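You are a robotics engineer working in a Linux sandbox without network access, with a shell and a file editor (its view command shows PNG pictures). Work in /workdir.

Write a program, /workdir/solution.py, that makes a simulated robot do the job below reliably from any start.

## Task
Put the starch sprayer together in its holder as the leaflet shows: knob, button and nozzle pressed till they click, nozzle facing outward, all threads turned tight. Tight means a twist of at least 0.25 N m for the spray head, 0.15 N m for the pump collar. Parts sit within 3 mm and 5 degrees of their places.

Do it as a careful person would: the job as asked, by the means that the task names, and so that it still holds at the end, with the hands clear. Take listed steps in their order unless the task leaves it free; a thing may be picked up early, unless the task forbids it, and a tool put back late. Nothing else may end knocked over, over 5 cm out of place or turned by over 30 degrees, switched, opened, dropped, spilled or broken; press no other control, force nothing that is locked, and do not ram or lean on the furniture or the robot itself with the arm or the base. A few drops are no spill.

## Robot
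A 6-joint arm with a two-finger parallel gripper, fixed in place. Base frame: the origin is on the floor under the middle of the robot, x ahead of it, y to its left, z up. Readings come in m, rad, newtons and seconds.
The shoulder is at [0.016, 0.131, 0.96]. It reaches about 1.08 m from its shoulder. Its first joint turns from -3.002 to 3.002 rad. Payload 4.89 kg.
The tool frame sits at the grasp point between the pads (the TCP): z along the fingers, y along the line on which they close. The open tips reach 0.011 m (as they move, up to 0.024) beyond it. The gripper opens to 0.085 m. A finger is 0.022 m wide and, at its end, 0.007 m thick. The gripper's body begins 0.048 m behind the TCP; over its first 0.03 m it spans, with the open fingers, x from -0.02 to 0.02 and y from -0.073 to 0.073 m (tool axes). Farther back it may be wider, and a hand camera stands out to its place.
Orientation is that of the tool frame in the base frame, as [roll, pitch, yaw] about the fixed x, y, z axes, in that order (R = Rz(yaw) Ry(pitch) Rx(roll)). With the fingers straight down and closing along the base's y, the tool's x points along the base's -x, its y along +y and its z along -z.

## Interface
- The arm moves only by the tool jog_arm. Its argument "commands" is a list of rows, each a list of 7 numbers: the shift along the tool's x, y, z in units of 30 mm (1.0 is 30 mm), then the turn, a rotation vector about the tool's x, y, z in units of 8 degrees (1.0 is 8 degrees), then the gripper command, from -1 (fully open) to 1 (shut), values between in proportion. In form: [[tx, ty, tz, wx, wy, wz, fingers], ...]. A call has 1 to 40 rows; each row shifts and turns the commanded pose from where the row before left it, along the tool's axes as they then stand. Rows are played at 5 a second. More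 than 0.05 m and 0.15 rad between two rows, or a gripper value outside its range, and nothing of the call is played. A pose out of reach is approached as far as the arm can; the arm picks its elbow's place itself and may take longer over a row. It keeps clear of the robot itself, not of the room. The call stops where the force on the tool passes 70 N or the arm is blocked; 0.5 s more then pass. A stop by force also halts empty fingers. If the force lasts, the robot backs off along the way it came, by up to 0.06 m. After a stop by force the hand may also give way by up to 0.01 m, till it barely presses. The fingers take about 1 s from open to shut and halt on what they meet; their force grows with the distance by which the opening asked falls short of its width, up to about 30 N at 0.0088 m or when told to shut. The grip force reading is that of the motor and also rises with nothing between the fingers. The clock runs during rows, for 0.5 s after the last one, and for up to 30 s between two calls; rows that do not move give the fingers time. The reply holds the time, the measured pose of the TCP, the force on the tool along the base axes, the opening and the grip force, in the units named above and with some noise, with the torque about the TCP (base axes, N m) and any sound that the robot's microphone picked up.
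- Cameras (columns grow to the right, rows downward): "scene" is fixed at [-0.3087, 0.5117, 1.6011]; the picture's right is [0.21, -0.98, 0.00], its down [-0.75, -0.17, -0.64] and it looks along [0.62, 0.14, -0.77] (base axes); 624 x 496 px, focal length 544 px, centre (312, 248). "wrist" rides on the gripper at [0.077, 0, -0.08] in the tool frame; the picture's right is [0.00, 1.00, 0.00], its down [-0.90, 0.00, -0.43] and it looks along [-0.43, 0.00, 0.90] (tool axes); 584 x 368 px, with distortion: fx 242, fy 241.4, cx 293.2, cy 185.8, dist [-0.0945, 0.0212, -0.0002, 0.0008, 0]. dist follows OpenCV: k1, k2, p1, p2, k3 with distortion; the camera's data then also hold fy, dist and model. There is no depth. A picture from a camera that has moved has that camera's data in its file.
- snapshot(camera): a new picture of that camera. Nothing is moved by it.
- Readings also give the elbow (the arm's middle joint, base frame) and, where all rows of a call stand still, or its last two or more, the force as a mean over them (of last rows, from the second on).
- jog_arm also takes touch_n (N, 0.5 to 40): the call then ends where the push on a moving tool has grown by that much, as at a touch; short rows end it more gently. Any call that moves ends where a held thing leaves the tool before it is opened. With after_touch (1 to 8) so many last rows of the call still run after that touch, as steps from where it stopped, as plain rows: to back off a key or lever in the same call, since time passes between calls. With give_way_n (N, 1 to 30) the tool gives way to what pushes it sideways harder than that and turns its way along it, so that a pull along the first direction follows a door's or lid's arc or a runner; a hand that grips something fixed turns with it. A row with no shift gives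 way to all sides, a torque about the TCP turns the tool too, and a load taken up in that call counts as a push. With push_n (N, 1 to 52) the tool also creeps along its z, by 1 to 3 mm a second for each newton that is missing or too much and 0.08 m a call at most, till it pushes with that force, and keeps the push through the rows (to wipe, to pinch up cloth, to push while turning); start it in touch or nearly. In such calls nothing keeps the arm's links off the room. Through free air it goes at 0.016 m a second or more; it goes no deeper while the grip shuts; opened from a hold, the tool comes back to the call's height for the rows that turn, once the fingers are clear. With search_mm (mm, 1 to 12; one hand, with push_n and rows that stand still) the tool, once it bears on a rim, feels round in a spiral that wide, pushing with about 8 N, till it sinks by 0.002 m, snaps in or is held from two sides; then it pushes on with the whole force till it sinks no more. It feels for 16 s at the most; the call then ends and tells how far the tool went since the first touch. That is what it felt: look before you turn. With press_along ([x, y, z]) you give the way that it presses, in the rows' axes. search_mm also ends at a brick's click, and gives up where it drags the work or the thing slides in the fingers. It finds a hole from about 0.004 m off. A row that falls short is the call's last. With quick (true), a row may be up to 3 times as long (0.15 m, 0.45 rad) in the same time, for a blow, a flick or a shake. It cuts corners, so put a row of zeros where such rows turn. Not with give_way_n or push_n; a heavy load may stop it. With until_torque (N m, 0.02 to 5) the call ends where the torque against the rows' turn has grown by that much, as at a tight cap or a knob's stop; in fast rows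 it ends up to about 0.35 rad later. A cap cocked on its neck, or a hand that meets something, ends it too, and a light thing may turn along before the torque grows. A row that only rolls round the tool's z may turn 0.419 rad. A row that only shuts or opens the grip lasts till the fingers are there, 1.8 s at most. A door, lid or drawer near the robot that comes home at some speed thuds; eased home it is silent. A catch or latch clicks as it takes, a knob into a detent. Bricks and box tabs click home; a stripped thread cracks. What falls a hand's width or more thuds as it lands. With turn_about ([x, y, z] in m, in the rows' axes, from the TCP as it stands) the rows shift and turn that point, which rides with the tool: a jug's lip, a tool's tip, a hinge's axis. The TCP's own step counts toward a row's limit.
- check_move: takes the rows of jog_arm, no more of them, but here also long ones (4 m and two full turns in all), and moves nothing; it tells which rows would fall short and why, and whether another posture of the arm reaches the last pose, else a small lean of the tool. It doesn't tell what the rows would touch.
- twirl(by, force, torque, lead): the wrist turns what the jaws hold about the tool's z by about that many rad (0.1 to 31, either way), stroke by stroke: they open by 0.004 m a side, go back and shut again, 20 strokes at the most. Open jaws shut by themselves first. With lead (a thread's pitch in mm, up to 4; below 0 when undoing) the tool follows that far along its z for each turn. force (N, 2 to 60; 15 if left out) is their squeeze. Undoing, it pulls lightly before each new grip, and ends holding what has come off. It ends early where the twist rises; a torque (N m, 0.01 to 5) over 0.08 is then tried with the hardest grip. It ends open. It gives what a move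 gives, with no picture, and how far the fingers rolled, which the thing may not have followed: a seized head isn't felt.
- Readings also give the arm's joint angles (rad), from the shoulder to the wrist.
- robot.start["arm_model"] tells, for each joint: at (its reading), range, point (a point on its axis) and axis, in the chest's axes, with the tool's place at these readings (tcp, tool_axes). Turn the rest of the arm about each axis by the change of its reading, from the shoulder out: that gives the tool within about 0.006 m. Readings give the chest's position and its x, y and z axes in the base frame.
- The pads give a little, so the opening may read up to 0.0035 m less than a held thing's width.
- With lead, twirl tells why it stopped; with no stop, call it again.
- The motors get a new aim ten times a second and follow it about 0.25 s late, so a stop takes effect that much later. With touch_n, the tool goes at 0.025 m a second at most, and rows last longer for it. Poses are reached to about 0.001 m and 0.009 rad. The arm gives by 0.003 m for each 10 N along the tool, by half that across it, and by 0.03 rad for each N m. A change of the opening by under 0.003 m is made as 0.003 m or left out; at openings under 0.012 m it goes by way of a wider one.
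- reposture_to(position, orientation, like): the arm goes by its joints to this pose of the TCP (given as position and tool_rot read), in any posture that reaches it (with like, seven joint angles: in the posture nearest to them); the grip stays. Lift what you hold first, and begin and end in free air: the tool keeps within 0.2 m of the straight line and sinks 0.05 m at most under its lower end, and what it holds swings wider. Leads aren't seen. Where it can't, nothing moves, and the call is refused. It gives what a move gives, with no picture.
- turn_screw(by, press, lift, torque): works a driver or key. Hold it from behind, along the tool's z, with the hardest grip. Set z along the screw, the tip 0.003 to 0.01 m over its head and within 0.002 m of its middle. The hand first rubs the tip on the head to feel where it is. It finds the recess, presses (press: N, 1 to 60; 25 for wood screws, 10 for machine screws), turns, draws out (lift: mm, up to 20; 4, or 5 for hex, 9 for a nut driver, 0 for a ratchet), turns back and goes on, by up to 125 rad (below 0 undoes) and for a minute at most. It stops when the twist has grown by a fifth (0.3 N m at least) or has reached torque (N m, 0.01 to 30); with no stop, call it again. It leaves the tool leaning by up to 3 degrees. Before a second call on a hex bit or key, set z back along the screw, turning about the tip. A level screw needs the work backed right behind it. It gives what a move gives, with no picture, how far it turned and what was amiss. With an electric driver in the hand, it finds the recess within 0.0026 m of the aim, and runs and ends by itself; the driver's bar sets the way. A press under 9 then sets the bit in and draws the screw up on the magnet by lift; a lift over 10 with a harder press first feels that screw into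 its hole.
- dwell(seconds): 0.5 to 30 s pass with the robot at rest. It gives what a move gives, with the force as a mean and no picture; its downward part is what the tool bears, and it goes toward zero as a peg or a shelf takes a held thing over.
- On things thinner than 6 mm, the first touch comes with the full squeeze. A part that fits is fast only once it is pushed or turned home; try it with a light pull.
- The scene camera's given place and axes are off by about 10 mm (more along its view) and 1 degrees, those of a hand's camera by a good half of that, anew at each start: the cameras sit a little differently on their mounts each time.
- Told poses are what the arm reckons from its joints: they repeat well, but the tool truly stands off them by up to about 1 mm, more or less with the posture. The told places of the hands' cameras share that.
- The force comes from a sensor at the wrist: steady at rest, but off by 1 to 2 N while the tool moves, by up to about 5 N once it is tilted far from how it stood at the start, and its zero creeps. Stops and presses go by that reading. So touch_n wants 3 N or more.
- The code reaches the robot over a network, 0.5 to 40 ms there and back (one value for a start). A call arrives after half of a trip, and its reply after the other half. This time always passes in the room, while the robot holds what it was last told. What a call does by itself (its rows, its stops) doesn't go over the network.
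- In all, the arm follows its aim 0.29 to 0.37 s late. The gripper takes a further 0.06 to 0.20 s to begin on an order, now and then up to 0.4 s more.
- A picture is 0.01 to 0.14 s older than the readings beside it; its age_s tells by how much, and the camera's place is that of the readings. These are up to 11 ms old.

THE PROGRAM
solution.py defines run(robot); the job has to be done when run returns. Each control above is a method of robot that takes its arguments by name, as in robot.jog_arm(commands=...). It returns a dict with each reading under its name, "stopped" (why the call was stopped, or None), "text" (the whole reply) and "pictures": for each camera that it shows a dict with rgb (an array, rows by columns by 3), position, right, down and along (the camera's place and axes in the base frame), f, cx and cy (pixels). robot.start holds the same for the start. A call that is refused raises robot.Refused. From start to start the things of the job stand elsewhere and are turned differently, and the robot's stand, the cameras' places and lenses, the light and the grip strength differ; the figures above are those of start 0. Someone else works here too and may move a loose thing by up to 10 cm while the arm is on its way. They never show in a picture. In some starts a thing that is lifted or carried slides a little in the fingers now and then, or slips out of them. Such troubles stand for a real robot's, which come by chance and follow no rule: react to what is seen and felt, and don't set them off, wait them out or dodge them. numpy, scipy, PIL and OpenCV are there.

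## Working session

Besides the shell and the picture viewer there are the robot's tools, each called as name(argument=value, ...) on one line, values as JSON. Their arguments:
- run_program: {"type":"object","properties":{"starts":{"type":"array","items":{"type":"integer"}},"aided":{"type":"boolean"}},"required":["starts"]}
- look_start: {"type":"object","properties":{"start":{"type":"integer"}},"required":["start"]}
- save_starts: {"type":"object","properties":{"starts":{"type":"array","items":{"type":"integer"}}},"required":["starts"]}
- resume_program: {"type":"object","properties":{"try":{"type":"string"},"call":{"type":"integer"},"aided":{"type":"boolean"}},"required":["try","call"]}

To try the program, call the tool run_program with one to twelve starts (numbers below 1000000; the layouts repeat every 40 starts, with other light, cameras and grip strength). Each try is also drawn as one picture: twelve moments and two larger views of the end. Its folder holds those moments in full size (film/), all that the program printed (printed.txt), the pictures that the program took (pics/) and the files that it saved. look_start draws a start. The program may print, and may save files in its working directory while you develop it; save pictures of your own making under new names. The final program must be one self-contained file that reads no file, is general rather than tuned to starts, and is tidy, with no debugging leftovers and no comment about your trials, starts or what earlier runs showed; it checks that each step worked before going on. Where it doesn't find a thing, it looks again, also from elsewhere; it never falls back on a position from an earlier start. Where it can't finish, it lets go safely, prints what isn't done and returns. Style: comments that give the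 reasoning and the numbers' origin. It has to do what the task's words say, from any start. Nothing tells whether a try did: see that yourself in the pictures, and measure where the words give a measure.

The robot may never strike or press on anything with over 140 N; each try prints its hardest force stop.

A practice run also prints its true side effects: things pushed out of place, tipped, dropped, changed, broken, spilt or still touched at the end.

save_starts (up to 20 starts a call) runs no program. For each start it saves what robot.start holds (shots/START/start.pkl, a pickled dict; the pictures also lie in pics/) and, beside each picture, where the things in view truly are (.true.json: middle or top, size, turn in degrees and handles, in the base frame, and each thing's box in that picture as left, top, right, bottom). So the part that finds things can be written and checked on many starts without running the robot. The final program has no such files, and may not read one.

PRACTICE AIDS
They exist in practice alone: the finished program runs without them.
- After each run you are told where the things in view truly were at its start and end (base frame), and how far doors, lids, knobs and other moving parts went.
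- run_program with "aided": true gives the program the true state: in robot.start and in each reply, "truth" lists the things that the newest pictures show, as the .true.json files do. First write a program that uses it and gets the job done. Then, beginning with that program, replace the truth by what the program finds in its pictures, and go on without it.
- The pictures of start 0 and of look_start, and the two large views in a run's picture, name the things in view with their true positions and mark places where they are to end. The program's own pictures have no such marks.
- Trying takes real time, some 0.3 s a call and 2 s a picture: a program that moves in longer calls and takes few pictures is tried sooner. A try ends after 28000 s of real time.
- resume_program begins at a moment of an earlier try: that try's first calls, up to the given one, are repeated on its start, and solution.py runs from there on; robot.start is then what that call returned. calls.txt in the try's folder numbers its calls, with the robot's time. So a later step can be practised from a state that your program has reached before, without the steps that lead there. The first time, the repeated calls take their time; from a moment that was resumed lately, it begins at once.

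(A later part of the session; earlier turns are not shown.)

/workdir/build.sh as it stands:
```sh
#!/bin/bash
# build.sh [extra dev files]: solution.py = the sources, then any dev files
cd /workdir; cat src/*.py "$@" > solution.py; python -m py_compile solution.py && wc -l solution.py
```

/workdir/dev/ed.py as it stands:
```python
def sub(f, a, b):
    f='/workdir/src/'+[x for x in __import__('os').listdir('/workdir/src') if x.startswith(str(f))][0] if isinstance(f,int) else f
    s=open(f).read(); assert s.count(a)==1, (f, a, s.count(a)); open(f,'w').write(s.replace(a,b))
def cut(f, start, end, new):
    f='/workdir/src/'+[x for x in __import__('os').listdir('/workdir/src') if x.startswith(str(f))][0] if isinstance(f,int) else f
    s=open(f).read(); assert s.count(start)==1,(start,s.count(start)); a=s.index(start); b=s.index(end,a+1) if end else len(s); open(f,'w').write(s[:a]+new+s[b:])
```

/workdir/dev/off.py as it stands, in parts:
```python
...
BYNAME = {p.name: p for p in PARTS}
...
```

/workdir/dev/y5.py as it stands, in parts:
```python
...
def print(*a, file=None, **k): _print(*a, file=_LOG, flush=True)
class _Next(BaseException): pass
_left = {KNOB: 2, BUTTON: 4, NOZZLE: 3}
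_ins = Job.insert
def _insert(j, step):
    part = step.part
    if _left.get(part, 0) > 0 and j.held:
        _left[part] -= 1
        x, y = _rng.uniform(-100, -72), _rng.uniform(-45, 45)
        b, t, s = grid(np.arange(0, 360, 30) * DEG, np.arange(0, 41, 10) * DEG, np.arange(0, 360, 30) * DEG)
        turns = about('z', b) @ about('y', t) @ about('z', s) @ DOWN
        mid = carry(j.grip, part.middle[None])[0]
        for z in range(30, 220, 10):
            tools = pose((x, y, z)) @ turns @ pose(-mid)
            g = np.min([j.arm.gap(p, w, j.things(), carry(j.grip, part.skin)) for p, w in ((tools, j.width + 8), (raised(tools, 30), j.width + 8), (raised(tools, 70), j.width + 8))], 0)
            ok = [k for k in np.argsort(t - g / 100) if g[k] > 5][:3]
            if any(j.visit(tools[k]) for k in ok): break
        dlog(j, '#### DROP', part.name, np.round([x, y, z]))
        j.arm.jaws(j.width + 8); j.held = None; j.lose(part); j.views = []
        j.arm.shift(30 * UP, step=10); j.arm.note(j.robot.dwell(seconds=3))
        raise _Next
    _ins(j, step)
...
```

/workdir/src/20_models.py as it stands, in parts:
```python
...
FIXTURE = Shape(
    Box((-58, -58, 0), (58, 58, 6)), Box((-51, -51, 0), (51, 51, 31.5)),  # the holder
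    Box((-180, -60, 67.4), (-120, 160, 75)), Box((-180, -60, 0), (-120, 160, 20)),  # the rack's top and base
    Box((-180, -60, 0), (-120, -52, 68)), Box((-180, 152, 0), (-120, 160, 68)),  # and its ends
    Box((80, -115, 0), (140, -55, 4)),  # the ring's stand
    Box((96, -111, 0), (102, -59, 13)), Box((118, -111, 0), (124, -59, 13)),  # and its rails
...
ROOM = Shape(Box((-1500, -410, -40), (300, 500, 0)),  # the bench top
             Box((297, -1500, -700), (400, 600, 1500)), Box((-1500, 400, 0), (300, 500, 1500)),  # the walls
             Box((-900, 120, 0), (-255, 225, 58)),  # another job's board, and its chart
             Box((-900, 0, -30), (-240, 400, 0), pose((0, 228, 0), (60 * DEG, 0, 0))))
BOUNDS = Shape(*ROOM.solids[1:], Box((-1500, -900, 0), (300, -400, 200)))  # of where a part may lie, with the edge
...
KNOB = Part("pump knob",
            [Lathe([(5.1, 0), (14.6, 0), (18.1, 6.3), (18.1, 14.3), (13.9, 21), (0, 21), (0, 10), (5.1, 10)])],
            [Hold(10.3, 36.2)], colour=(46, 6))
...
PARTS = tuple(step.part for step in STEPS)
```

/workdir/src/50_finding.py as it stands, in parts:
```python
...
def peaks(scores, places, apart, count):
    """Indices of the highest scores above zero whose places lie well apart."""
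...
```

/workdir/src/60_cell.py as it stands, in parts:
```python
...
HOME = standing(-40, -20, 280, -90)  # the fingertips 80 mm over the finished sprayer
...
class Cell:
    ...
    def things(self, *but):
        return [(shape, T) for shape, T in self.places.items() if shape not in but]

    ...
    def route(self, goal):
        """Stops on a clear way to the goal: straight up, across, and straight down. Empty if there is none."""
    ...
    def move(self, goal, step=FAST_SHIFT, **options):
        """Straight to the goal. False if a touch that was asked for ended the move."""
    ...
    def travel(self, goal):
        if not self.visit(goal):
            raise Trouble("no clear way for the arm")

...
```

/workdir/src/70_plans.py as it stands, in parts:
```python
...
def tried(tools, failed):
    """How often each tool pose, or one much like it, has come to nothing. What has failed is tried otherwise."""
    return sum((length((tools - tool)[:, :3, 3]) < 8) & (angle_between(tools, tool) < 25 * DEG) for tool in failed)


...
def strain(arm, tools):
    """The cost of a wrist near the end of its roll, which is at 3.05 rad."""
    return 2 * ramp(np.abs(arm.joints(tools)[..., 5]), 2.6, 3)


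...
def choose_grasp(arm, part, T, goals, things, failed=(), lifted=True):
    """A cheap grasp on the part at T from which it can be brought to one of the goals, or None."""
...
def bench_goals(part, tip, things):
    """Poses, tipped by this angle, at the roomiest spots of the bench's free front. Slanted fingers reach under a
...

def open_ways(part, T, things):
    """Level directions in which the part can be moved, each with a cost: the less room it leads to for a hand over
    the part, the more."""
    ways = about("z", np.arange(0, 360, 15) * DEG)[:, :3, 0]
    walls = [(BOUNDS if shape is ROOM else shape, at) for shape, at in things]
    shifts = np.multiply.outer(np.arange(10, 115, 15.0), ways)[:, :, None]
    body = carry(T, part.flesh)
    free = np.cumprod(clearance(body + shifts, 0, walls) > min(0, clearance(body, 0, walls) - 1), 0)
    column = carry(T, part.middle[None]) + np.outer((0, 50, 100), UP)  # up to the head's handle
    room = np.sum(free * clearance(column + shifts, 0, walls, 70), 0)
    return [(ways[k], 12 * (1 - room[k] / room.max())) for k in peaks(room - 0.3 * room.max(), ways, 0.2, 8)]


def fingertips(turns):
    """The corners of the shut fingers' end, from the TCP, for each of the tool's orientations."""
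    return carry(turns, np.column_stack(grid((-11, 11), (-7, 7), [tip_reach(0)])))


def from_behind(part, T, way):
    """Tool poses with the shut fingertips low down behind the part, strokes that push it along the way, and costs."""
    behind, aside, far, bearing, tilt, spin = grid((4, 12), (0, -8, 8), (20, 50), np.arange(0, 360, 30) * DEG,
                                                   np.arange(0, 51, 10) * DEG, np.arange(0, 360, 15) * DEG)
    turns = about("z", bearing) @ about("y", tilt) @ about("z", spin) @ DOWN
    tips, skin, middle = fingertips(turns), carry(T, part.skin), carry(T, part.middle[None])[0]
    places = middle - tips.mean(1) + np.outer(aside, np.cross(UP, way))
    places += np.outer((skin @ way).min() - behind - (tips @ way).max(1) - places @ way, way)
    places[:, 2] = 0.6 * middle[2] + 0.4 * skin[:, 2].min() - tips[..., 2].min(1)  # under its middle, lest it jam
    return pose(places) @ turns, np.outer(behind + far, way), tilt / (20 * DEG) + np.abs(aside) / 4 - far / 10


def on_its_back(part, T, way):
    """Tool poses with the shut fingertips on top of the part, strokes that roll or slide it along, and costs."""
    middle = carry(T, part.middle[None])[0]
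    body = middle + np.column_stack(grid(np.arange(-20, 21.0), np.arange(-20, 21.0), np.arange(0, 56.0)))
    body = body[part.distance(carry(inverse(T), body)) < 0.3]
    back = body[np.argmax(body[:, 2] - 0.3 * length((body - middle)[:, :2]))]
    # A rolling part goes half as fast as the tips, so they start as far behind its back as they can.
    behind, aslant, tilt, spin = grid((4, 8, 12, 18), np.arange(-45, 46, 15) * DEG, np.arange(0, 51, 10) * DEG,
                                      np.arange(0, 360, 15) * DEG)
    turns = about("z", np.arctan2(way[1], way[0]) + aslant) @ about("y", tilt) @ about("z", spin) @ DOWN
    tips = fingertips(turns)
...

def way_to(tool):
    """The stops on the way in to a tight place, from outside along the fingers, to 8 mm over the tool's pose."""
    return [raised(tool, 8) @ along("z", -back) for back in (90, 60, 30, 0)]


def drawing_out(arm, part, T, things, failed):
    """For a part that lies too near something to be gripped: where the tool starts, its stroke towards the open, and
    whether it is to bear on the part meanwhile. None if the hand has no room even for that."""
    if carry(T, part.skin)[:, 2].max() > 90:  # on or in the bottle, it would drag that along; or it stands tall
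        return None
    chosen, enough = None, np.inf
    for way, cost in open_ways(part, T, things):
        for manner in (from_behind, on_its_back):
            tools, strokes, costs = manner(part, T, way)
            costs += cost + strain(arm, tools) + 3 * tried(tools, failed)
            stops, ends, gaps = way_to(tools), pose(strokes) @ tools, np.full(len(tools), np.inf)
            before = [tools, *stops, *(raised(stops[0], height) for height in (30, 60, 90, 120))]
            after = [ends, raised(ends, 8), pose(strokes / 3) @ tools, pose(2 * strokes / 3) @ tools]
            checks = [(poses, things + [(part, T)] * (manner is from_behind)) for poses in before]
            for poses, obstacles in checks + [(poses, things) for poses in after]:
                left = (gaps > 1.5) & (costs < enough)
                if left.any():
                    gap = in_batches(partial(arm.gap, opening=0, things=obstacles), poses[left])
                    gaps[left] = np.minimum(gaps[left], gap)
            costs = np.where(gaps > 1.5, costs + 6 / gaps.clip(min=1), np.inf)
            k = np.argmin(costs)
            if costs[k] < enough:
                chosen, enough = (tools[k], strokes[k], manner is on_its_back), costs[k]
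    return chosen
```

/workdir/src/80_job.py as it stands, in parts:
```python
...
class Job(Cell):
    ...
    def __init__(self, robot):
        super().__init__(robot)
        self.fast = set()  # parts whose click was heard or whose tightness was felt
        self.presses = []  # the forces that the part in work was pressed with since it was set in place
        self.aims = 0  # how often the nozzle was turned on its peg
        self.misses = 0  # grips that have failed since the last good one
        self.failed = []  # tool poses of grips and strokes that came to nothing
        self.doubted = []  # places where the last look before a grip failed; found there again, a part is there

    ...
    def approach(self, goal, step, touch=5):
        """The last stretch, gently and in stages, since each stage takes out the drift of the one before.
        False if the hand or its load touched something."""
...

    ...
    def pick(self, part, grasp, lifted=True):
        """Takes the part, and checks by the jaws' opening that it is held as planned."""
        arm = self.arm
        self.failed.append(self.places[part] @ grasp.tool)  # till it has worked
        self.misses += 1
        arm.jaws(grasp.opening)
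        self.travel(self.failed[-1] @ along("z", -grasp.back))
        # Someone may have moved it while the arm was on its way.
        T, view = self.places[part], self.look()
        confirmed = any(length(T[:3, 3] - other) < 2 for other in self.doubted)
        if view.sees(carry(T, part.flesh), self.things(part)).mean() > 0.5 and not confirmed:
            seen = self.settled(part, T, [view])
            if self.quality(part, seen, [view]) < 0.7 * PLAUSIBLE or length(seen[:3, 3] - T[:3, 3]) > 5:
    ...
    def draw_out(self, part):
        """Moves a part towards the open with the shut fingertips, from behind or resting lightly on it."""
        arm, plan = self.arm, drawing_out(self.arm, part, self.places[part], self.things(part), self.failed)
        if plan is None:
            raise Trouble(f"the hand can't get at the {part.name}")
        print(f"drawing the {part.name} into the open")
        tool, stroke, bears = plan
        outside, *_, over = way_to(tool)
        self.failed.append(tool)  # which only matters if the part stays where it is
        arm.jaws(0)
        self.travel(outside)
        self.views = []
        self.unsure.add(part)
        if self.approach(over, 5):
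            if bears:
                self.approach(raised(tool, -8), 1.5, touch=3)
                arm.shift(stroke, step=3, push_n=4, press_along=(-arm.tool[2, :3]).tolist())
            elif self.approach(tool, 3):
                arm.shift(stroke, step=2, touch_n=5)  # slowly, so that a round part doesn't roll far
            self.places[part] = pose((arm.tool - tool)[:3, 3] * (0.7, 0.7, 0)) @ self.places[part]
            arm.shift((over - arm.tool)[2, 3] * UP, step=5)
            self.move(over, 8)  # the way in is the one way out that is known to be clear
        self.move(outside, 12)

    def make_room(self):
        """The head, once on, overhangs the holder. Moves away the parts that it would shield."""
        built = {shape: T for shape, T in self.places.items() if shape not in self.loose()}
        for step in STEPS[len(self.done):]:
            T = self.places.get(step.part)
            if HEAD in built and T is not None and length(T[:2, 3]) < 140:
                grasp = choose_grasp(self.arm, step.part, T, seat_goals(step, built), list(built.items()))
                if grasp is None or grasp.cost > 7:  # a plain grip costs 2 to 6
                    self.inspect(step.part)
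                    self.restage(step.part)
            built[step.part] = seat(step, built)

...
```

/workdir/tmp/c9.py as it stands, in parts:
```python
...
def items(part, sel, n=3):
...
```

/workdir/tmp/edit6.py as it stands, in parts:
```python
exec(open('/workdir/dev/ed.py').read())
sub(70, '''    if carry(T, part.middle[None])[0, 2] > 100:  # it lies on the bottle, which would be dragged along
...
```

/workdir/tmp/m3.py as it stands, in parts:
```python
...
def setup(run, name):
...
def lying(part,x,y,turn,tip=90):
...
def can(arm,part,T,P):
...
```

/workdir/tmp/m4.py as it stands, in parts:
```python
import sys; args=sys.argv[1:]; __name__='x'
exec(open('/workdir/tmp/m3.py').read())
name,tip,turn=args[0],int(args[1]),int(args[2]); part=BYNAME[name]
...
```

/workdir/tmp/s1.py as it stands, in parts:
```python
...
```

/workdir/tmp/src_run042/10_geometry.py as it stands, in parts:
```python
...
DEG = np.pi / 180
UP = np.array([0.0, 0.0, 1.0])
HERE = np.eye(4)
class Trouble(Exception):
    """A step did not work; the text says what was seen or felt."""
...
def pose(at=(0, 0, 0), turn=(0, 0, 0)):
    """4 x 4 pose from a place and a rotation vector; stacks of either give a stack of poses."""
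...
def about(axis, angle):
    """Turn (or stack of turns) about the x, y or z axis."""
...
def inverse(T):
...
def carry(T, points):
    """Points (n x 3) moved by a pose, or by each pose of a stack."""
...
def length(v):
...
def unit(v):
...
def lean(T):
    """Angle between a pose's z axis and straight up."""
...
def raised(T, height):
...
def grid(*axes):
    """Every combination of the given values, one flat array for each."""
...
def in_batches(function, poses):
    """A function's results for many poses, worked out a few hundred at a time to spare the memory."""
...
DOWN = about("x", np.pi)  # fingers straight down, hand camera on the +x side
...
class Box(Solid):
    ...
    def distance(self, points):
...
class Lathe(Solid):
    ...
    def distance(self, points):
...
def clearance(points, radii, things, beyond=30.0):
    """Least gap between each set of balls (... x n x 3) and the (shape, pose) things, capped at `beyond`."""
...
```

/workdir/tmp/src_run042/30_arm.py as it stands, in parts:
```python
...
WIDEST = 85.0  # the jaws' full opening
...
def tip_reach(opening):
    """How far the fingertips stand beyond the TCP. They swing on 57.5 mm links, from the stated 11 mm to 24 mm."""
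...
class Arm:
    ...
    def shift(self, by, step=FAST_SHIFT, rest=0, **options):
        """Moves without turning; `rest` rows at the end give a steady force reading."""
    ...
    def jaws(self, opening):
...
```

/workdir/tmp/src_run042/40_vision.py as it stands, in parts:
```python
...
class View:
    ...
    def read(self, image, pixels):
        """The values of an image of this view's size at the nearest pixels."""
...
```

```bash
cd /workdir; cat > tmp/e1.py <<'EOF'
exec(open('/workdir/dev/ed.py').read())
cut(70,'''def open_ways(part, T, things):''','''def way_to(tool):''','''def open_ways(part, T, things):
    """Level directions in which the part can be moved, each with how far it can go, and a cost: the less room it
    leads to for a hand over the part, the more."""
    ways = about("z", np.arange(0, 360, 15) * DEG)[:, :3, 0]
    walls = [(BOUNDS if shape is ROOM else shape, at) for shape, at in things]
    shifts = np.multiply.outer(np.arange(10, 115, 15.0), ways)[:, :, None]
    body = carry(T, part.flesh)
    free = np.cumprod(clearance(body + shifts, 0, walls) > min(0, clearance(body, 0, walls) - 1), 0)
    column = carry(T, part.middle[None]) + np.outer((0, 50, 100), UP)  # up to the head's handle
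    room = np.sum(free * clearance(column + shifts, 0, walls, 70), 0)
    return [(ways[k], 15 * free[:, k].sum(), 12 * (1 - room[k] / room.max()))
            for k in peaks(room - 0.3 * room.max(), ways, 0.2, 8)]


def fingertips(turns, opening):
    """The corners of one finger's end, or of both when shut, from the TCP for each of the tool's orientations."""
    across = (opening / 2 if opening else -7, opening / 2 + 7)
    return carry(turns, np.column_stack(grid((-11, 11), across, [tip_reach(opening)])))


def from_behind(part, T, way, opening):
    """Tool poses with a fingertip low down behind the part, the longest strokes that are of use, and costs."""
    behind, aside, bearing, tilt, spin = grid((4, 12), (0, -8, 8), np.arange(0, 360, 30) * DEG,
                                              np.arange(0, 71, 10) * DEG, np.arange(0, 360, 15) * DEG)
    turns = about("z", bearing) @ about("y", tilt) @ about("z", spin) @ DOWN
    tips, skin, middle = fingertips(turns, opening), carry(T, part.skin), carry(T, part.middle[None])[0]
    places = middle - tips.mean(1) + np.outer(aside, np.cross(UP, way))
    places += np.outer((skin @ way).min() - behind - (tips @ way).max(1) - places @ way, way)
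    places[:, 2] = 0.6 * middle[2] + 0.4 * skin[:, 2].min() - tips[..., 2].min(1)  # under its middle, lest it jam
    corner = np.diff(np.sort(tips @ way)[:, -2:])[:, 0]  # a corner that leads lets the part slip off
    return pose(places) @ turns, behind + 70, tilt / (20 * DEG) + np.abs(aside) / 4 + behind / 5 + corner / 4


def on_its_back(part, T, way, opening):
    """Tool poses with the fingertips on top of the part, the longest strokes that roll it along, and costs."""
    middle = carry(T, part.middle[None])[0]
    body = middle + np.column_stack(grid(np.arange(-20, 21.0), np.arange(-20, 21.0), np.arange(0, 56.0)))
    body = body[part.distance(carry(inverse(T), body)) < 0.3]
    back = body[np.argmax(body[:, 2] - 0.3 * length((body - middle)[:, :2]))]
    # A rolling part goes half as fast as the tips, so they start as far behind its back as they can.
    behind, aslant, tilt, spin = grid((4, 8, 12, 18), np.arange(-45, 46, 15) * DEG, np.arange(0, 51, 10) * DEG,
                                      np.arange(0, 360, 15) * DEG)
    turns = about("z", np.arctan2(way[1], way[0]) + aslant) @ about("y", tilt) @ about("z", spin) @ DOWN
    tips = fingertips(turns, opening)
    places = back - tips.mean(1)
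    places += np.outer(back @ way - behind - (tips @ way).min(1) - places @ way, way)
    places[:, 2] = back[2] - tips[..., 2].min(1)
    costs = tilt / (15 * DEG) + np.abs(aslant) / (20 * DEG) + np.abs(np.sin(2 * spin))
    # The tips have no better hold on it than the bench has, so this does little unless the part can roll that way.
    rolls = part.round * abs(T[:3, 2] @ np.cross(way, UP))
    return pose(places) @ turns, 2 * behind + 6, costs + 16 - 12 * rolls ** 2


''')
cut(70,'''def drawing_out(arm, part, T, things, failed):''',None,'''def drawing_out(arm, part, T, things, failed):
    """For a part that lies too near something to be gripped: where the tool starts, its stroke towards the open, the
    jaws' opening, and whether they are to bear on the part. None if the hand has no room even for that."""
    if carry(T, part.skin)[:, 2].max() > 90:  # on or in the bottle, it would drag that along; or it stands tall
        return None
    chosen, enough = None, np.inf
    # One finger of the open hand reaches 42 mm farther under something than the shut ones do.
    manners = ((from_behind, WIDEST), (from_behind, 0), (on_its_back, 0))
    for (way, run, cost), (manner, opening) in product(open_ways(part, T, things), manners):
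        tools, strokes, costs = manner(part, T, way, opening)
        strokes = strokes.clip(max=run + 10.0)
        costs += cost + strain(arm, tools) + 3 * tried(tools, failed) - strokes / 10
        gaps = np.full(len(tools), np.inf)

        def room(poses, obstacles):
            """The hand's clearance at those of the poses that are still in the running."""
            left, found = (gaps > 1.5) & (costs < enough), np.zeros(len(tools))
            if left.any():
                found[left] = in_batches(partial(arm.gap, opening=opening, things=obstacles), poses[left])
            return found

        stops = way_to(tools)
        for poses in [tools, *stops, *(raised(stops[0], height) for height in (30, 60, 90, 120))]:
            gaps = np.minimum(gaps, room(poses, things + [(part, T)] * (manner is from_behind)))
        along_way = [pose(np.outer(strokes.clip(max=far), way)) @ tools for far in range(10, 91, 10)]
        free = np.cumprod([np.minimum(room(at, things), room(raised(at, 8), things)) > 1.5 for at in along_way], 0)
        reach = np.minimum(strokes, 10 * free.sum(0))
        costs = np.where(free[1], costs + (strokes - reach) / 10 + 6 / gaps.clip(min=1), np.inf)
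        k = np.argmin(costs)
        if costs[k] < enough:
            chosen, enough = (tools[k], reach[k] * way, opening, manner is on_its_back), costs[k]
    return chosen
''')
cut(80,'''        """Moves a part towards the open with the shut fingertips''','''    def make_room''','''        """Moves a part towards the open with the fingertips, from behind or resting lightly on it."""
        arm, plan = self.arm, drawing_out(self.arm, part, self.places[part], self.things(part), self.failed)
        if plan is None:
            raise Trouble(f"the hand can't get at the {part.name}")
        print(f"drawing the {part.name} into the open")
        tool, stroke, opening, bears = plan
        outside, *_, over = way_to(tool)
        self.failed.append(tool)  # which only matters if the part stays where it is
        arm.jaws(opening)
        self.travel(outside)
        self.views = []
        self.unsure.add(part)
        if self.approach(over, 5):
            if bears:
                self.approach(raised(tool, -8), 1.5, touch=3)
                arm.shift(stroke, step=3, push_n=4, press_along=(-arm.tool[2, :3]).tolist())
            elif self.approach(tool, 3):
                arm.shift(stroke, step=2, touch_n=5)  # slowly, so that a round part doesn't roll far
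            moved = (arm.tool - tool)[:3, 3] * (1, 1, 0)
            self.places[part] = pose(moved * (0.5 if bears else 0.85)) @ self.places[part]
            arm.shift((over - arm.tool)[2, 3] * UP - 3 * unit(stroke), step=5)
            if self.route(HOME):
                return
            self.move(over, 8)  # the way in is known to be clear
        self.move(outside, 12)

''')
EOF
python tmp/e1.py; head -30 src/10_*.py; cat tmp/m3.py
```

```text
"""Puts the starch sprayer together in its holder, in the leaflet's order.

The scene camera finds the holder. The hand camera is then calibrated on the holder and the rack, and finds the parts
by laying models of their edges and colours over its pictures. Each step is a loop: look at the part, do the next
thing that it needs (take it, set it in, press it, turn it), and look again. A step is done only when its part is seen
in its seat and any click or twist that goes with it was heard or felt. The same loop deals with a part that was
moved or that slipped from the fingers.

Lengths are in mm, angles in rad, and poses are 4 x 4 matrices. Places are in the bench frame: its origin is on the
bench top under the holder's middle, x points to the side wall, y to the leaflet and z up.
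"""
from dataclasses import dataclass
from functools import partial

import cv2
import numpy as np
from scipy.optimize import least_squares
from scipy.spatial.transform import Rotation

DEG = np.pi / 180
UP = np.array([0.0, 0.0, 1.0])
HERE = np.eye(4)


class Trouble(Exception):
    """A step did not work; the text says what was seen or felt."""


class Lost(Trouble):
    """A part was looked for from many places, in vain."""
exec(open('/workdir/dev/off.py').read())
def setup(run, name):
    L=pickle.load(open(f'runs/{run}/log.pkl','rb')); e=[e for e in L if 'places' in e and e['tag'].startswith('pick '+name)][0]
    e['told']=pose(1000*np.array(e['position']),Rotation.from_euler('xyz',e['tool_rot']).as_rotvec())
    arm=Arm.__new__(Arm); arm.bench=lbench(e); arm.told=arm.bench@HOME; arm.opening=85
    P=lplaces(e); return arm,P
def lying(part,x,y,turn,tip=90):
    T=pose((x,y,0))@about('z',turn*DEG)@about('y',tip*DEG)@pose(-part.middle)
    return squared(part,raised(T,-carry(T,part.skin)[:,2].min()))
def can(arm,part,T,P):
    things=[(s,t) for s,t in P.items() if s is not part]
    step=STEPS[PARTS.index(part)]
    for tip in (0,90*DEG,180*DEG):
        if choose_grasp(arm,part,T,bench_goals(part,tip,things),things): return 'g'
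    return 'r' if rolling_out(arm,part,T,things) else 'X'
if __name__=='__main__':
    name,tip,turn=sys.argv[1],int(sys.argv[2]),int(sys.argv[3]); part=BYNAME[name]
    arm,P=setup('044_start735',name)
    P={s:t for s,t in P.items() if s not in PARTS or PARTS.index(s)<PARTS.index(part)}
    out=[]
    for x in (-108,-95,-82,-69):
        row=''
        for y in range(-60,101,20):
            T=lying(part,x,y,turn,tip)
            row+= '#' if clearance(carry(T,part.skin),0,[(FIXTURE,HERE)])<0 else can(arm,part,T,P)
        out.append(row)
    print(name,tip,turn,' '.join(out),'cpu %.0f'%time.process_time())
```

```bash
cd /workdir; sed -i 's/^from functools import partial/from functools import partial\nfrom itertools import product/' src/10_geometry.py; nproc; free -g | head -2
cat > tmp/m5.py <<'EOF'
"""m5.py NAME tip turn [run]: ideal play of draws till a grasp exists"""
import sys; args=sys.argv[1:]; __name__='x'
exec(open('/workdir/tmp/m3.py').read())
name,tip,turn=args[0],int(args[1]),int(args[2]); part=BYNAME[name]
arm,P=setup(args[3] if len(args)>3 else '044_start735',name)
P={s:t for s,t in P.items() if s not in PARTS or PARTS.index(s)<PARTS.index(part)}
things=list(P.items()); out=[]; worst=0
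def grasp(T): return any(choose_grasp(arm,part,T,bench_goals(part,t,things),things) for t in (0,90*DEG,180*DEG))
for x in ((-101,-80) if part is KNOB else (-110,-90,-68)):
    row=[]
    for y in (-20,0,20):
        T=lying(part,x,y,turn,tip); s=''; failed=[]
        if clearance(carry(T,part.skin),0,[(FIXTURE,HERE)])<-4: row.append('##'); continue
        for n in range(4):
            if grasp(T): s+='G'; break
            t=time.process_time(); p=drawing_out(arm,part,T,things,failed); worst=max(worst,time.process_time()-t)
            if p is None: s+='X'; break
            failed.append(p[0]); L=length(p[1])
            s+='%s%.0f/%1.0f:%.0f '%('b' if p[3] else 'o' if p[2] else 'p',np.arctan2(p[1][1],p[1][0])/DEG,lean(p[0]@DOWN)/DEG/10,L)
            T=pose(unit(p[1])*(L/2 if p[3] else L-8))@T
        row.append(s)
    out.append('%d: '%x+' | '.join(row))
print(name,tip,turn,'cpu %.0f worst plan %.0f'%(time.process_time(),worst)); print('\n'.join(out))
EOF
(python tmp/m5.py "pump knob" 0 0 & python tmp/m5.py "spray nozzle" 90 30 & wait; python tmp/m5.py "thumb button" 90 80 &  python tmp/m5.py "pump knob" 90 10 047_start738 & wait) 2>&1 | tail -30
```

```text
2
               total        used        free      shared  buff/cache   available
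Mem:               3           0           3           0           0           3
Still running in the background as job /tmp/bash_jobs.1000/cf964dde47ec (pid 31444).
```

```bash
cat /tmp/bash_jobs.1000/cf964dde47ec/stdout
```

```text
2
               total        used        free      shared  buff/cache   available
Mem:               3           0           3           0           0           3
pump knob 0 0 cpu 196 worst plan 15
-101: p75/5:60 p75/3:82 G | p75/4:30 p75/3:74 G | o-90/0:40 p75/5:60 G
-80: p90/5:60 G | p90/5:40 G | p90/5:20 G
spray nozzle 90 30 cpu 290 worst plan 18
-110: o75/3:20 p75/5:30 p75/4:20 G | o-90/2:20 o75/4:20 o75/4:20 p75/4:20  | o-90/2:40 o75/4:20 o75/4:20 p75/4:20 
-90: G | G | G
-68: G | G | o90/2:40 G
pump knob 90 10 cpu 71 worst plan 13
-101: G | o75/3:20 p75/4:20 o90/1:74 G | o-90/2:60 G
-80: G | G | G
thumb button 90 80 cpu 413 worst plan 17
-110: o75/2:20 o75/3:20 p75/4:20 o-90/0:20  | o-90/2:20 o75/3:20 p75/4:30 p90/3:82  | o-90/2:40 o75/3:20 p75/4:30 p90/3:82 
-90: p-105/5:82 G | p90/5:40 p75/2:74 G | p75/3:74 G
-68: p105/4:60 o90/1:74 G | p105/5:40 o75/1:74 G | p90/3:74 G
```

```bash
cd /workdir; cat > tmp/e1.py <<'EOF'
exec(open('/workdir/dev/ed.py').read())
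sub(70,'''grid((4, 12), (0, -8, 8), np.arange(0, 360, 30) * DEG,
                                              np.arange(0, 71, 10) * DEG, np.arange(0, 360, 15) * DEG)''','''grid((4, 12), (0, -8, 8, -14, 14), np.arange(0, 360, 30) * DEG,
                                              np.r_[0, 5, 10:61:10] * DEG, np.arange(0, 360, 15) * DEG)''')
sub(70,'''def drawing_out(arm, part, T, things, failed):''','''def drawing_out(arm, part, T, things, failed, before):''')
sub(70,'''    jaws' opening, and whether they are to bear on the part. None if the hand has no room even for that."""''','''    jaws' opening, and whether they are to bear on the part. None if the hand has no room even for that.
    It is loath to undo the stroke `before`, lest the part be pushed to and fro."""''')
sub(70,'''3 * tried(tools, failed) - strokes / 10
''','''3 * tried(tools, failed) + 7 * (way @ before < 0) - strokes / 10
''')
sub(80,'''        arm, plan = self.arm, drawing_out(self.arm, part, self.places[part], self.things(part), self.failed)
''','''        arm = self.arm
        plan = drawing_out(arm, part, self.places[part], self.things(part), self.failed, self.stroke)
''')
sub(80,'''        tool, stroke, opening, bears = plan
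''','''        tool, stroke, opening, bears = plan
        self.stroke = stroke
''')
sub(80,'''        self.failed = []  # tool poses''','''        self.stroke = np.zeros(3)  # the last one that was to draw a part into the open
        self.failed = []  # tool poses''')
sub(80,'''        self.misses = 0
        self.held, self.width = part, arm.opening
''','''        self.misses, self.stroke = 0, np.zeros(3)
        self.held, self.width = part, arm.opening
''')
EOF
python tmp/e1.py; sed -i "s/drawing_out(arm,part,T,things,failed)/drawing_out(arm,part,T,things,failed,last)/; s/s=''; failed=\[\]/s=''; failed=[]; last=np.zeros(3)/; s/L=length(p\[1\])/L=length(p[1]); last=p[1]/; s/(-110,-90,-68)/(-110,)/; s/(-101,-80)/(-101,)/; s/range(4)/range(5)/" tmp/m5.py
(python tmp/m5.py "pump knob" 0 0 & python tmp/m5.py "spray nozzle" 90 30 & wait; python tmp/m5.py "thumb button" 90 80 &  python tmp/m5.py "spray nozzle" 90 100 047_start738 & wait) 2>&1 | tail -30
```

```text
spray nozzle 90 30 cpu 183 worst plan 32
-110: p75/5:60 G | p75/4:30 G | o-90/2:40 p-90/3:20 p-90/4:74 G
pump knob 0 0 cpu 221 worst plan 19
-101: p75/5:60 o90/0:74 G | p75/4:30 p75/3:74 G | o-90/0:30 o-90/0:20 p-90/3:20 o-90/0:74 G
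thumb button 90 80 cpu 217 worst plan 28
-110: p75/5:60 p75/3:74 G | p75/4:20 p90/3:74 p75/1:74 p0/4:74 G | p90/3:74 p75/1:74 G
spray nozzle 90 100 cpu 315 worst plan 32
-110: p75/5:60 o90/0:74 p75/1:74 G | p75/4:30 o90/0:74 p75/1:74 G | o-90/2:30 o-90/2:20 p-90/3:20 p-90/3:82 G
```

```bash
cd /workdir; sed -i 's/_left = {KNOB: 2, BUTTON: 4, NOZZLE: 3}/_left = {KNOB: 2, BUTTON: 2, NOZZLE: 3}/; s/_rng.uniform(-45, 45)/_rng.uniform(-30, 30)/' dev/y5.py; awk 'length>120' src/*.py; ./build.sh dev/spy.py dev/y1.py dev/y5.py
```

```text
2221 solution.py
```

run_program(starts=[729,738,641,644,650,657], aided=true)

```text
start 729: the program ran to its end; ended at 28305 s after 23434 calls; force stops 0; side effects: pressed on nook table with the arm or base; pressed on sp rack with the arm or base; pressed on sp block with the arm or base; pressed on sp holder with the arm or base; picture: runs/048_start729/film.png
truly, at the start (base frame, m): dip tube middle [0.049, 0.857, 0.791], turned -177.0 degrees; sealing ring middle [0.355, 0.625, 0.756], turned 0.0 degrees; pump barrel middle [0.273, 0.836, 0.785], turned -53.0 degrees; pump plunger middle [0.095, 0.83, 0.8], turned 0.0 degrees; spray head middle [0.39, 0.767, 0.765], turned -7.0 degrees; pump collar middle [0.187, 0.816, 0.749], turned -1.0 degrees; pump knob middle [0.309, 0.52, 0.75], turned 72.0 degrees; thumb button middle [0.195, 0.886, 0.749], turned -37.0 degrees; spray nozzle middle [0.144, 0.604, 0.75], turned 128.0 degrees
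truly, at the end (base frame, m): spray head middle [0.24, 0.71, 0.867], turned 1.0 degrees; pump collar middle [0.246, 0.71, 0.889], turned -11.0 degrees; pump knob middle [0.246, 0.709, 0.919], turned 53.0 degrees; thumb button middle [0.404, 0.463, 0.749], turned -74.0 degrees; spray nozzle middle [0.164, 0.507, 0.75], turned 138.0 degrees; starch bottle middle [0.246, 0.71, 0.803], turned 0.0 degrees; blue plug middle [-0.03, 0.776, 0.746], turned 0.0 degrees; leaflet middle [0.265, 1.029, 0.873], turned 0.0 degrees; brown plug middle [-0.096, 0.776, 0.746], turned 0.0 degrees; brown lead middle [-0.13, 0.703, 0.743]
left [0, 0, 3]

start 738: the program ran to its end; ended at 3712 s after 1971 calls; force stops 0; side effects: none; picture: runs/048_start738/film.png
truly, at the start (base frame, m): dip tube middle [0.757, 0.382, 0.791], turned 69.0 degrees; sealing ring middle [0.732, 0.088, 0.756], turned -43.0 degrees; pump barrel middle [0.652, 0.492, 0.785], turned 3.0 degrees; pump plunger middle [0.689, 0.414, 0.8], turned -45.0 degrees; spray head middle [0.863, 0.248, 0.765], turned -31.0 degrees; pump collar middle [0.904, 0.119, 0.749], turned -1.0 degrees; pump knob middle [0.594, 0.15, 0.75], turned -175.0 degrees; thumb button middle [0.523, 0.238, 0.749], turned 168.0 degrees; spray nozzle middle [0.717, 0.332, 0.75], turned -154.0 degrees
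truly, at the end (base frame, m): spray head middle [0.706, 0.227, 0.867], turned -45.0 degrees; pump collar middle [0.71, 0.223, 0.889], turned -2.0 degrees; pump knob middle [0.71, 0.223, 0.919], turned -101.0 degrees; thumb button middle [0.675, 0.258, 0.87], turned 169.0 degrees; spray nozzle middle [0.477, 0.103, 0.748], turned 85.0 degrees; starch bottle middle [0.71, 0.223, 0.803], turned -45.0 degrees; blue plug middle [0.563, 0.464, 0.746], turned -45.0 degrees; leaflet middle [0.913, 0.46, 0.873], turned -47.0 degrees; brown plug middle [0.516, 0.511, 0.746], turned -45.0 degrees; brown lead middle [0.44, 0.483, 0.743]
left [0, 0, 1]

start 641: the program ran to its end; ended at 1597 s after 763 calls; force stops 2, the hardest at 328 N; side effects: sp bottle tipped; pressed on sp rack with the arm or base; picture: runs/048_start641/film.png
truly, at the start (base frame, m): dip tube middle [0.22, 0.853, 0.791], turned 45.0 degrees; sealing ring middle [0.405, 0.625, 0.756], turned 0.0 degrees; pump barrel middle [0.257, 0.583, 0.785], turned -96.0 degrees; pump plunger middle [0.145, 0.83, 0.8], turned 0.0 degrees; spray head middle [0.42, 0.835, 0.765], turned 171.0 degrees; pump collar middle [0.308, 0.852, 0.749], turned 180.0 degrees; pump knob middle [0.335, 0.596, 0.75], turned -44.0 degrees; thumb button middle [0.44, 0.54, 0.749], turned -156.0 degrees; spray nozzle middle [0.182, 0.564, 0.75], turned -82.0 degrees; starch bottle middle [0.295, 0.71, 0.803], turned 0.0 degrees
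truly, at the end (base frame, m): pump plunger middle [0.51, 0.765, 0.767], turned 87.0 degrees; spray head middle [0.514, 0.757, 0.77], turned 171.0 degrees; pump collar middle [0.513, 0.779, 0.765], turned -7.0 degrees; pump knob middle [0.52, 0.818, 0.759], turned 173.0 degrees; thumb button middle [0.44, 0.54, 0.749], turned -156.0 degrees; spray nozzle middle [0.182, 0.564, 0.75], turned -82.0 degrees; starch bottle middle [0.496, 0.696, 0.779], turned 169.0 degrees; blue plug middle [0.02, 0.776, 0.746], turned 0.0 degrees; leaflet middle [0.315, 1.029, 0.873], turned 0.0 degrees; brown plug middle [-0.046, 0.776, 0.746], turned 0.0 degrees; brown lead middle [-0.08, 0.703, 0.743]
left [0, 2, 3]

start 644: the program ran to its end; ended at 3229 s after 1603 calls; force stops 0; side effects: none; picture: runs/048_start644/film.png
truly, at the start (base frame, m): dip tube middle [0.406, 0.432, 0.791], turned -123.0 degrees; sealing ring middle [0.505, 0.575, 0.756], turned 0.0 degrees; pump barrel middle [0.198, 0.677, 0.785], turned -145.0 degrees; pump plunger middle [0.245, 0.78, 0.8], turned 0.0 degrees; spray head middle [0.513, 0.693, 0.765], turned 85.0 degrees; pump collar middle [0.333, 0.777, 0.749], turned 100.0 degrees; pump knob middle [0.626, 0.619, 0.75], turned -131.0 degrees; thumb button middle [0.308, 0.629, 0.749], turned -55.0 degrees; spray nozzle middle [0.435, 0.548, 0.75], turned -179.0 degrees
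truly, at the end (base frame, m): spray head middle [0.389, 0.66, 0.867], turned 1.0 degrees; pump collar middle [0.394, 0.66, 0.889], turned 70.0 degrees; pump knob middle [0.394, 0.66, 0.919], turned -23.0 degrees; thumb button middle [0.344, 0.659, 0.87], turned -112.0 degrees; spray nozzle middle [0.454, 0.661, 0.883], turned 1.0 degrees; starch bottle middle [0.394, 0.66, 0.803], turned -1.0 degrees; blue plug middle [0.12, 0.726, 0.746], turned 0.0 degrees; leaflet middle [0.403, 0.968, 0.873], turned -3.0 degrees; brown plug middle [0.054, 0.726, 0.746], turned 0.0 degrees; brown lead middle [0.02, 0.653, 0.743]
left [0, 0, 0]

start 650: the program ran to its end; ended at 3083 s after 1478 calls; force stops 0; side effects: none; picture: runs/048_start650/film.png
truly, at the start (base frame, m): dip tube middle [0.382, 0.547, 0.791], turned -137.0 degrees; sealing ring middle [0.405, 0.625, 0.756], turned 0.0 degrees; pump barrel middle [0.375, 0.809, 0.785], turned 53.0 degrees; pump plunger middle [0.145, 0.83, 0.8], turned 0.0 degrees; spray head middle [0.485, 0.846, 0.765], turned -51.0 degrees; pump collar middle [0.499, 0.611, 0.749], turned 44.0 degrees; pump knob middle [0.128, 0.587, 0.75], turned 140.0 degrees; thumb button middle [0.019, 0.688, 0.749], turned 132.0 degrees; spray nozzle middle [0.549, 0.736, 0.75], turned -153.0 degrees
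truly, at the end (base frame, m): spray head middle [0.29, 0.711, 0.867], turned -1.0 degrees; pump collar middle [0.296, 0.711, 0.889], turned 50.0 degrees; pump knob middle [0.296, 0.711, 0.919], turned 26.0 degrees; thumb button middle [0.246, 0.712, 0.87], turned 66.0 degrees; spray nozzle middle [0.355, 0.71, 0.883], turned -1.0 degrees; starch bottle middle [0.296, 0.711, 0.803], turned 0.0 degrees; blue plug middle [0.02, 0.776, 0.746], turned 0.0 degrees; leaflet middle [0.315, 1.029, 0.873], turned 0.0 degrees; brown plug middle [-0.046, 0.776, 0.746], turned 0.0 degrees; brown lead middle [-0.08, 0.703, 0.743]
left [0, 0, 0]

start 657: the program ran to its end; ended at 2876 s after 1483 calls; force stops 0; side effects: none; picture: runs/048_start657/film.png
truly, at the start (base frame, m): dip tube middle [0.169, 0.538, 0.791], turned -112.0 degrees; sealing ring middle [0.305, 0.625, 0.756], turned 0.0 degrees; pump barrel middle [0.235, 0.814, 0.785], turned -152.0 degrees; pump plunger middle [0.045, 0.83, 0.8], turned 0.0 degrees; spray head middle [0.33, 0.798, 0.765], turned 83.0 degrees; pump collar middle [0.408, 0.67, 0.749], turned 145.0 degrees; pump knob middle [0.058, 0.592, 0.75], turned 52.0 degrees; thumb button middle [0.243, 0.54, 0.749], turned -134.0 degrees; spray nozzle middle [0.228, 0.598, 0.75], turned 40.0 degrees; starch bottle middle [0.195, 0.71, 0.803], turned 0.0 degrees; blue plug middle [-0.08, 0.776, 0.746], turned 0.0 degrees
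truly, at the end (base frame, m): spray head middle [0.189, 0.709, 0.867], turned 2.0 degrees; pump collar middle [0.195, 0.709, 0.889], turned 148.0 degrees; pump knob middle [0.195, 0.709, 0.919], turned 30.0 degrees; thumb button middle [0.145, 0.707, 0.87], turned 154.0 degrees; spray nozzle middle [0.254, 0.712, 0.884], turned 0.0 degrees; starch bottle middle [0.195, 0.709, 0.803], turned 1.0 degrees; blue plug middle [-0.08, 0.776, 0.746], turned 0.0 degrees; leaflet middle [0.176, 1.022, 0.873], turned 0.0 degrees; brown plug middle [-0.146, 0.776, 0.746], turned 0.0 degrees; brown lead middle [-0.18, 0.703, 0.743]
left [0, 0, 0]
```

```bash
cd /workdir; for s in runs/048*; do echo == $s; python tmp/s1.py $(basename $s) 500; done; python tmp/s2.py 0 0 $(ls -d runs/048* | xargs -n1 basename)
```

```text
== runs/048_start641
0 knob 445 (-87,-7/179) D (-85,36/178) M h (20,-230/179) M h (-71,-290/93) h
1 knob 604 (-97,71/176) M h (-68,-283/90) h h !arm !arm !arm !arm !arm !arm !arm !arm !touch !touch !touch !touch !touch !touch !touch !touch !touch !touch !touch !touch !touch !touch !the pump knob could no
== runs/048_start644
0 knob 450 (-98,-1/177) D (-94,15/177) D (-90,29/179) D (-91,99/178) M h (-129,-227/90) h
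1 knob 637 (-88,39/179) M h (141,-249/0) h (-1,0/1) OK
2 button 781 (-92,-25/95) D !no clear way for the a (-91,-25/95) D (-90,-29/94) D (-103,-45/86) M h (4,-265/93) h
3 button 983 (-109,26/178) D !no clear way for the a (-110,28/178) D (-107,2/88) D (-109,-29/87) D !gone (-110,-30/176) D (-117,-72/175) M h (-8,-254/95) h (-51,-3/1) (-50,-3/4) OK
4 nozzle 1349 (-89,-22/85) D (-118,-89/88) M h (-79,-248/0) h
5 nozzle 1464 (-118,-49/89) D (-140,-96/91) h
6 nozzle 1545 (-89,96/0) h (53,1/1) OK
== runs/048_start650
0 knob 388 (-96,-12/175) D D (-97,103/177) M h (-73,-242/90) h
1 knob 519 (-81,14/0) D (-85,35/0) D (-86,105/0) h (0,0/1) OK
2 button 700 (-105,-20/176) D !gone (-91,75/177) M h (-74,-243/92) h
3 button 853 (-82,-36/95) M h (11,-233/94) h h (-49,0/1) OK
4 nozzle 987 (-85,-22/179) D (-105,-88/178) M h (7,-232/90) M h (21,-227/0) h
5 nozzle 1139 (-80,-7/0) D (-90,35/0) D (-75,106/0) h
6 nozzle 1262 (-90,20/90) D (-95,40/90) D (-95,42/92) D (-95,43/92) D (-104,104/90) M h (-79,-247/0) h (54,0/0) OK
== runs/048_start657
0 knob 464 (-98,-32/0) D (-97,-101/0) h
1 knob 544 (-91,13/0) D (-92,36/180) M h (-119,-249/0) h !slip (-95,-197/0) h (0,1/2) OK
2 button 761 (-77,21/94) D (-77,26/94) D (-77,40/93) D (-68,87/94) M h (-26,-244/93) h
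3 button 939 (-109,-67/95) D (-145,-127/94) !met (-146,-127/94) M h (-26,-255/94) h h (-50,-1/2) OK
4 nozzle 1314 (-96,168/90) D (-78,136/87) M h (25,-234/90) h (54,2/1) (54,1/1) (54,1/1) OK
== runs/048_start729
0 knob 388 (-92,-15/0) D (-91,28/0) D (-90,98/0) h
1 knob 500 (-118,125/93) h (0,-1/0) OK
2 button 603 (-79,-18/51) h
3 button 655 (-92,20/93) D (-93,3/94) D (-90,-11/93) D (-99,-82/93) Mn h (-99,-82/93) M h (167,-257/94) h !slip (83,-41/177) M h (168,-257/177) M h (148,-249/94) M h (151,-257/94) M h (153,-258/94) M h (151,-252/94) M h (150,-253/94) M h (148,-246/95) M h (152,-257/94) M h (152,-252/94) M h (148,-245/95) M h (151,-253/94) M h (151,-253/94) M h (151,-252/94) M h (151,-252/94) M h (151,-252/94) M h (151,-253/93) M h (152,-251/93) M h !the thumb button could
== runs/048_start738
0 knob 384 !gone !the pump knob is nowhe (-175,54/2) h
1 knob 566 (-74,11/11) D (-85,-21/0) D (-106,-75/0) h (0,-1/3) OK
2 button 722 (-97,-7/93) D (-97,-33/93) D (-124,-97/93) h
3 button 833 (-112,-8/93) D (-114,-12/22) D (-126,-73/95) D !gone (-130,-174/96) h (-50,-1/2) (-50,-1/3) OK
4 nozzle 1080 (-70,30/90) D (-68,101/90) M h (29,-236/91) h
5 nozzle 1198 (-95,39/143) M h !no clear way for the a !no clear way for the a !no clear way for the a (-67,-239/90) M h (-80,-234/90) M h (-69,-247/90) M h (-69,-247/90) M h (-69,-248/90) M h (-69,-247/90) M h (-69,-248/90) M h (-69,-247/90) M h (-67,-247/90) M h (-69,-247/90) M h (-68,-247/91) M h (-68,-246/91) M h (-69,-247/91) M h (-68,-248/90) M h (-69,-246/91) M h (-68,-247/90) M h (-68,-246/91) M h (-69,-247/90) M h (-68,-247/91) M h (-69,-247/90) M h (-69,-248/90) M h !the spray nozzle could
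pump knob p 14 stroke 52 moved median 50, under 5: 0
thumb button p 20 stroke 44 moved median 27, under 5: 3
thumb button b 1 stroke 42 moved median 16, under 5: 0
spray nozzle p 10 stroke 61 moved median 69, under 5: 0
```

```bash
cd /workdir; grep -n "" runs/048_start641/dev.txt | awk -F: '$1>0' | sed -n '/DROP knob/,$p' | tail -n +28 | cut -c1-190 | head -90
```

```text
(no output)
```

```bash
cd /workdir; tail -n 25 runs/048_start729/dev.txt | cut -c1-200; awk 'NR>1430 && NR<1445' runs/048_start729/calls.txt | cut -c1-200; grep -c "" runs/048_start729/calls.txt; ls runs/048_start729 | head -20
```

```text
[23350 28162s cpu538] put_down
[23355 28166s cpu538]   grip change [-0.5  0.1  0. ] [-0.  0. -0.] | minus truth [-0.9 -1.2 -0.5] tilt 90/89 yaw -25/-65
[23358 28170s cpu538]   approach True [-0.3  0.1  0.4] F [-2.   6.3 -2.9] part [ 151.  -253.1    8. ]
[23376 28203s cpu540] inspect thumb button 151.1 -253.6 8.8 -119.0 -21.8 -112.6 q 0.65 | minus truth [-1.1 -1.3 -0.2] tilt 93/93 yaw 15/-88
[23376 28203s cpu543] restage
moving the thumb button to a free spot
[23376 28203s cpu546] pick thumb button tilt 3 cost 5.3 open 35 w 17
[23384 28223s cpu546]   approach True [-0.  -0.6  0.5] F [-2.1  5.8 -3.3]
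[23386 28226s cpu546]   held 17.7
[23386 28226s cpu546] put_down
[23391 28230s cpu547]   grip change [-0.7  0.  -0. ] [-0.  0.  0.] | minus truth [-0.4 -0.8 -0.7] tilt 90/90 yaw 166/-73
[23394 28234s cpu547]   approach True [1.2 0.1 0.4] F [-2.2  5.8 -2.5] part [ 152.5 -253.1    8.1]
[23412 28267s cpu549] inspect thumb button 152.0 -251.6 9.1 -121.3 -18.6 -115.0 q 0.66 | minus truth [-0.9 -0.9  0.1] tilt 93/93 yaw 19/-81
[23412 28267s cpu551] restage
moving the thumb button to a free spot
[23412 28267s cpu554] pick thumb button tilt 3 cost 5.2 open 35 w 17
[23420 28288s cpu555]   approach True [-0.   0.2  0.1] F [-1.9  6.  -3.5]
[23422 28290s cpu555]   held 17.9
[23422 28290s cpu555] put_down
[23427 28294s cpu555]   grip change [0.2 0.1 0. ] [0. 0. 0.] | minus truth [-0.5 -0.6 -0.2] tilt 90/90 yaw -120/-70
[23430 28298s cpu555]   approach True [-0.6 -1.2  0.7] F [-1.8  5.4 -2.3] part [ 150.5 -254.4    8.5]
the thumb button could not be fitted
[23432 28301s cpu555] finish
not done: thumb button, spray nozzle
cpu 556 s, 23434 calls, 226 pictures
1431 2479.0 s jog_arm
1432 2480.1 s jog_arm
1433 2481.3 s jog_arm
1434 2482.3 s jog_arm
1435 2483.6 s jog_arm
1436 2484.7 s jog_arm
1437 2485.9 s jog_arm
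1438 2486.9 s jog_arm
1439 2488.2 s jog_arm
1440 2489.2 s jog_arm
1441 2490.5 s jog_arm
1442 2491.5 s jog_arm
1443 2492.8 s jog_arm
1444 2493.8 s jog_arm
23434
calls.pkl
calls.txt
dev.txt
film
film.png
log.pkl
pics
printed.txt
solution.py
```

```bash
cd /workdir; awk -F'[][ ]' '/^\[/{n=$2; if (n-p>200) print "JUMP before line", NR, p, n; p=n}' runs/048_start729/dev.txt; cat tmp/c1.py; grep -n "DROP" runs/048_start641/dev.txt; grep -n -m1 "arm stopped" runs/048_start641/dev.txt
```

```text
JUMP before line 186 862 22762
import sys
exec(open('/workdir/dev/off.py').read())
run,a,b=sys.argv[1],int(sys.argv[2]),int(sys.argv[3])
C=pickle.load(open(f'runs/{run}/calls.pkl','rb')); L=pickle.load(open(f'runs/{run}/log.pkl','rb')); e=[e for e in L if 'places' in e][-1]
e['told']=pose(1000*np.array(e['position']),Rotation.from_euler('xyz',e['tool_rot']).as_rotvec()); B=inverse(lbench(e))
for n,name,tag,kw,r in C:
    if a<=n<=b and 'position' in r:
        T=B@pose(1000*np.array(r['position']),Rotation.from_euler('xyz',r['tool_rot']).as_rotvec())
        print(n,'%.1f'%r['time_s'],name,tag[:18],{k:v for k,v in kw.items() if k!='press_along'},T[:3,3].round(1),'hd %.0f tilt %.0f'%(heading(T)/DEG,lean(T@DOWN)/DEG),'op %.1f'%(1000*r['opening']),np.round(r['wrist_force'],1),r.get('heard') or '',(r['stopped'] or '')[:110])
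97:[422 854s cpu58] #### DROP pump knob [-93.  13.  70.]
128:[580 1180s cpu140] #### DROP pump knob [-73.  24.  60.]
149:[686 1368s cpu159] inspect TROUBLE the arm stopped: stopped in row 3: the arm was blocked (forearm on something outside); the commanded pose is now the measured one
```

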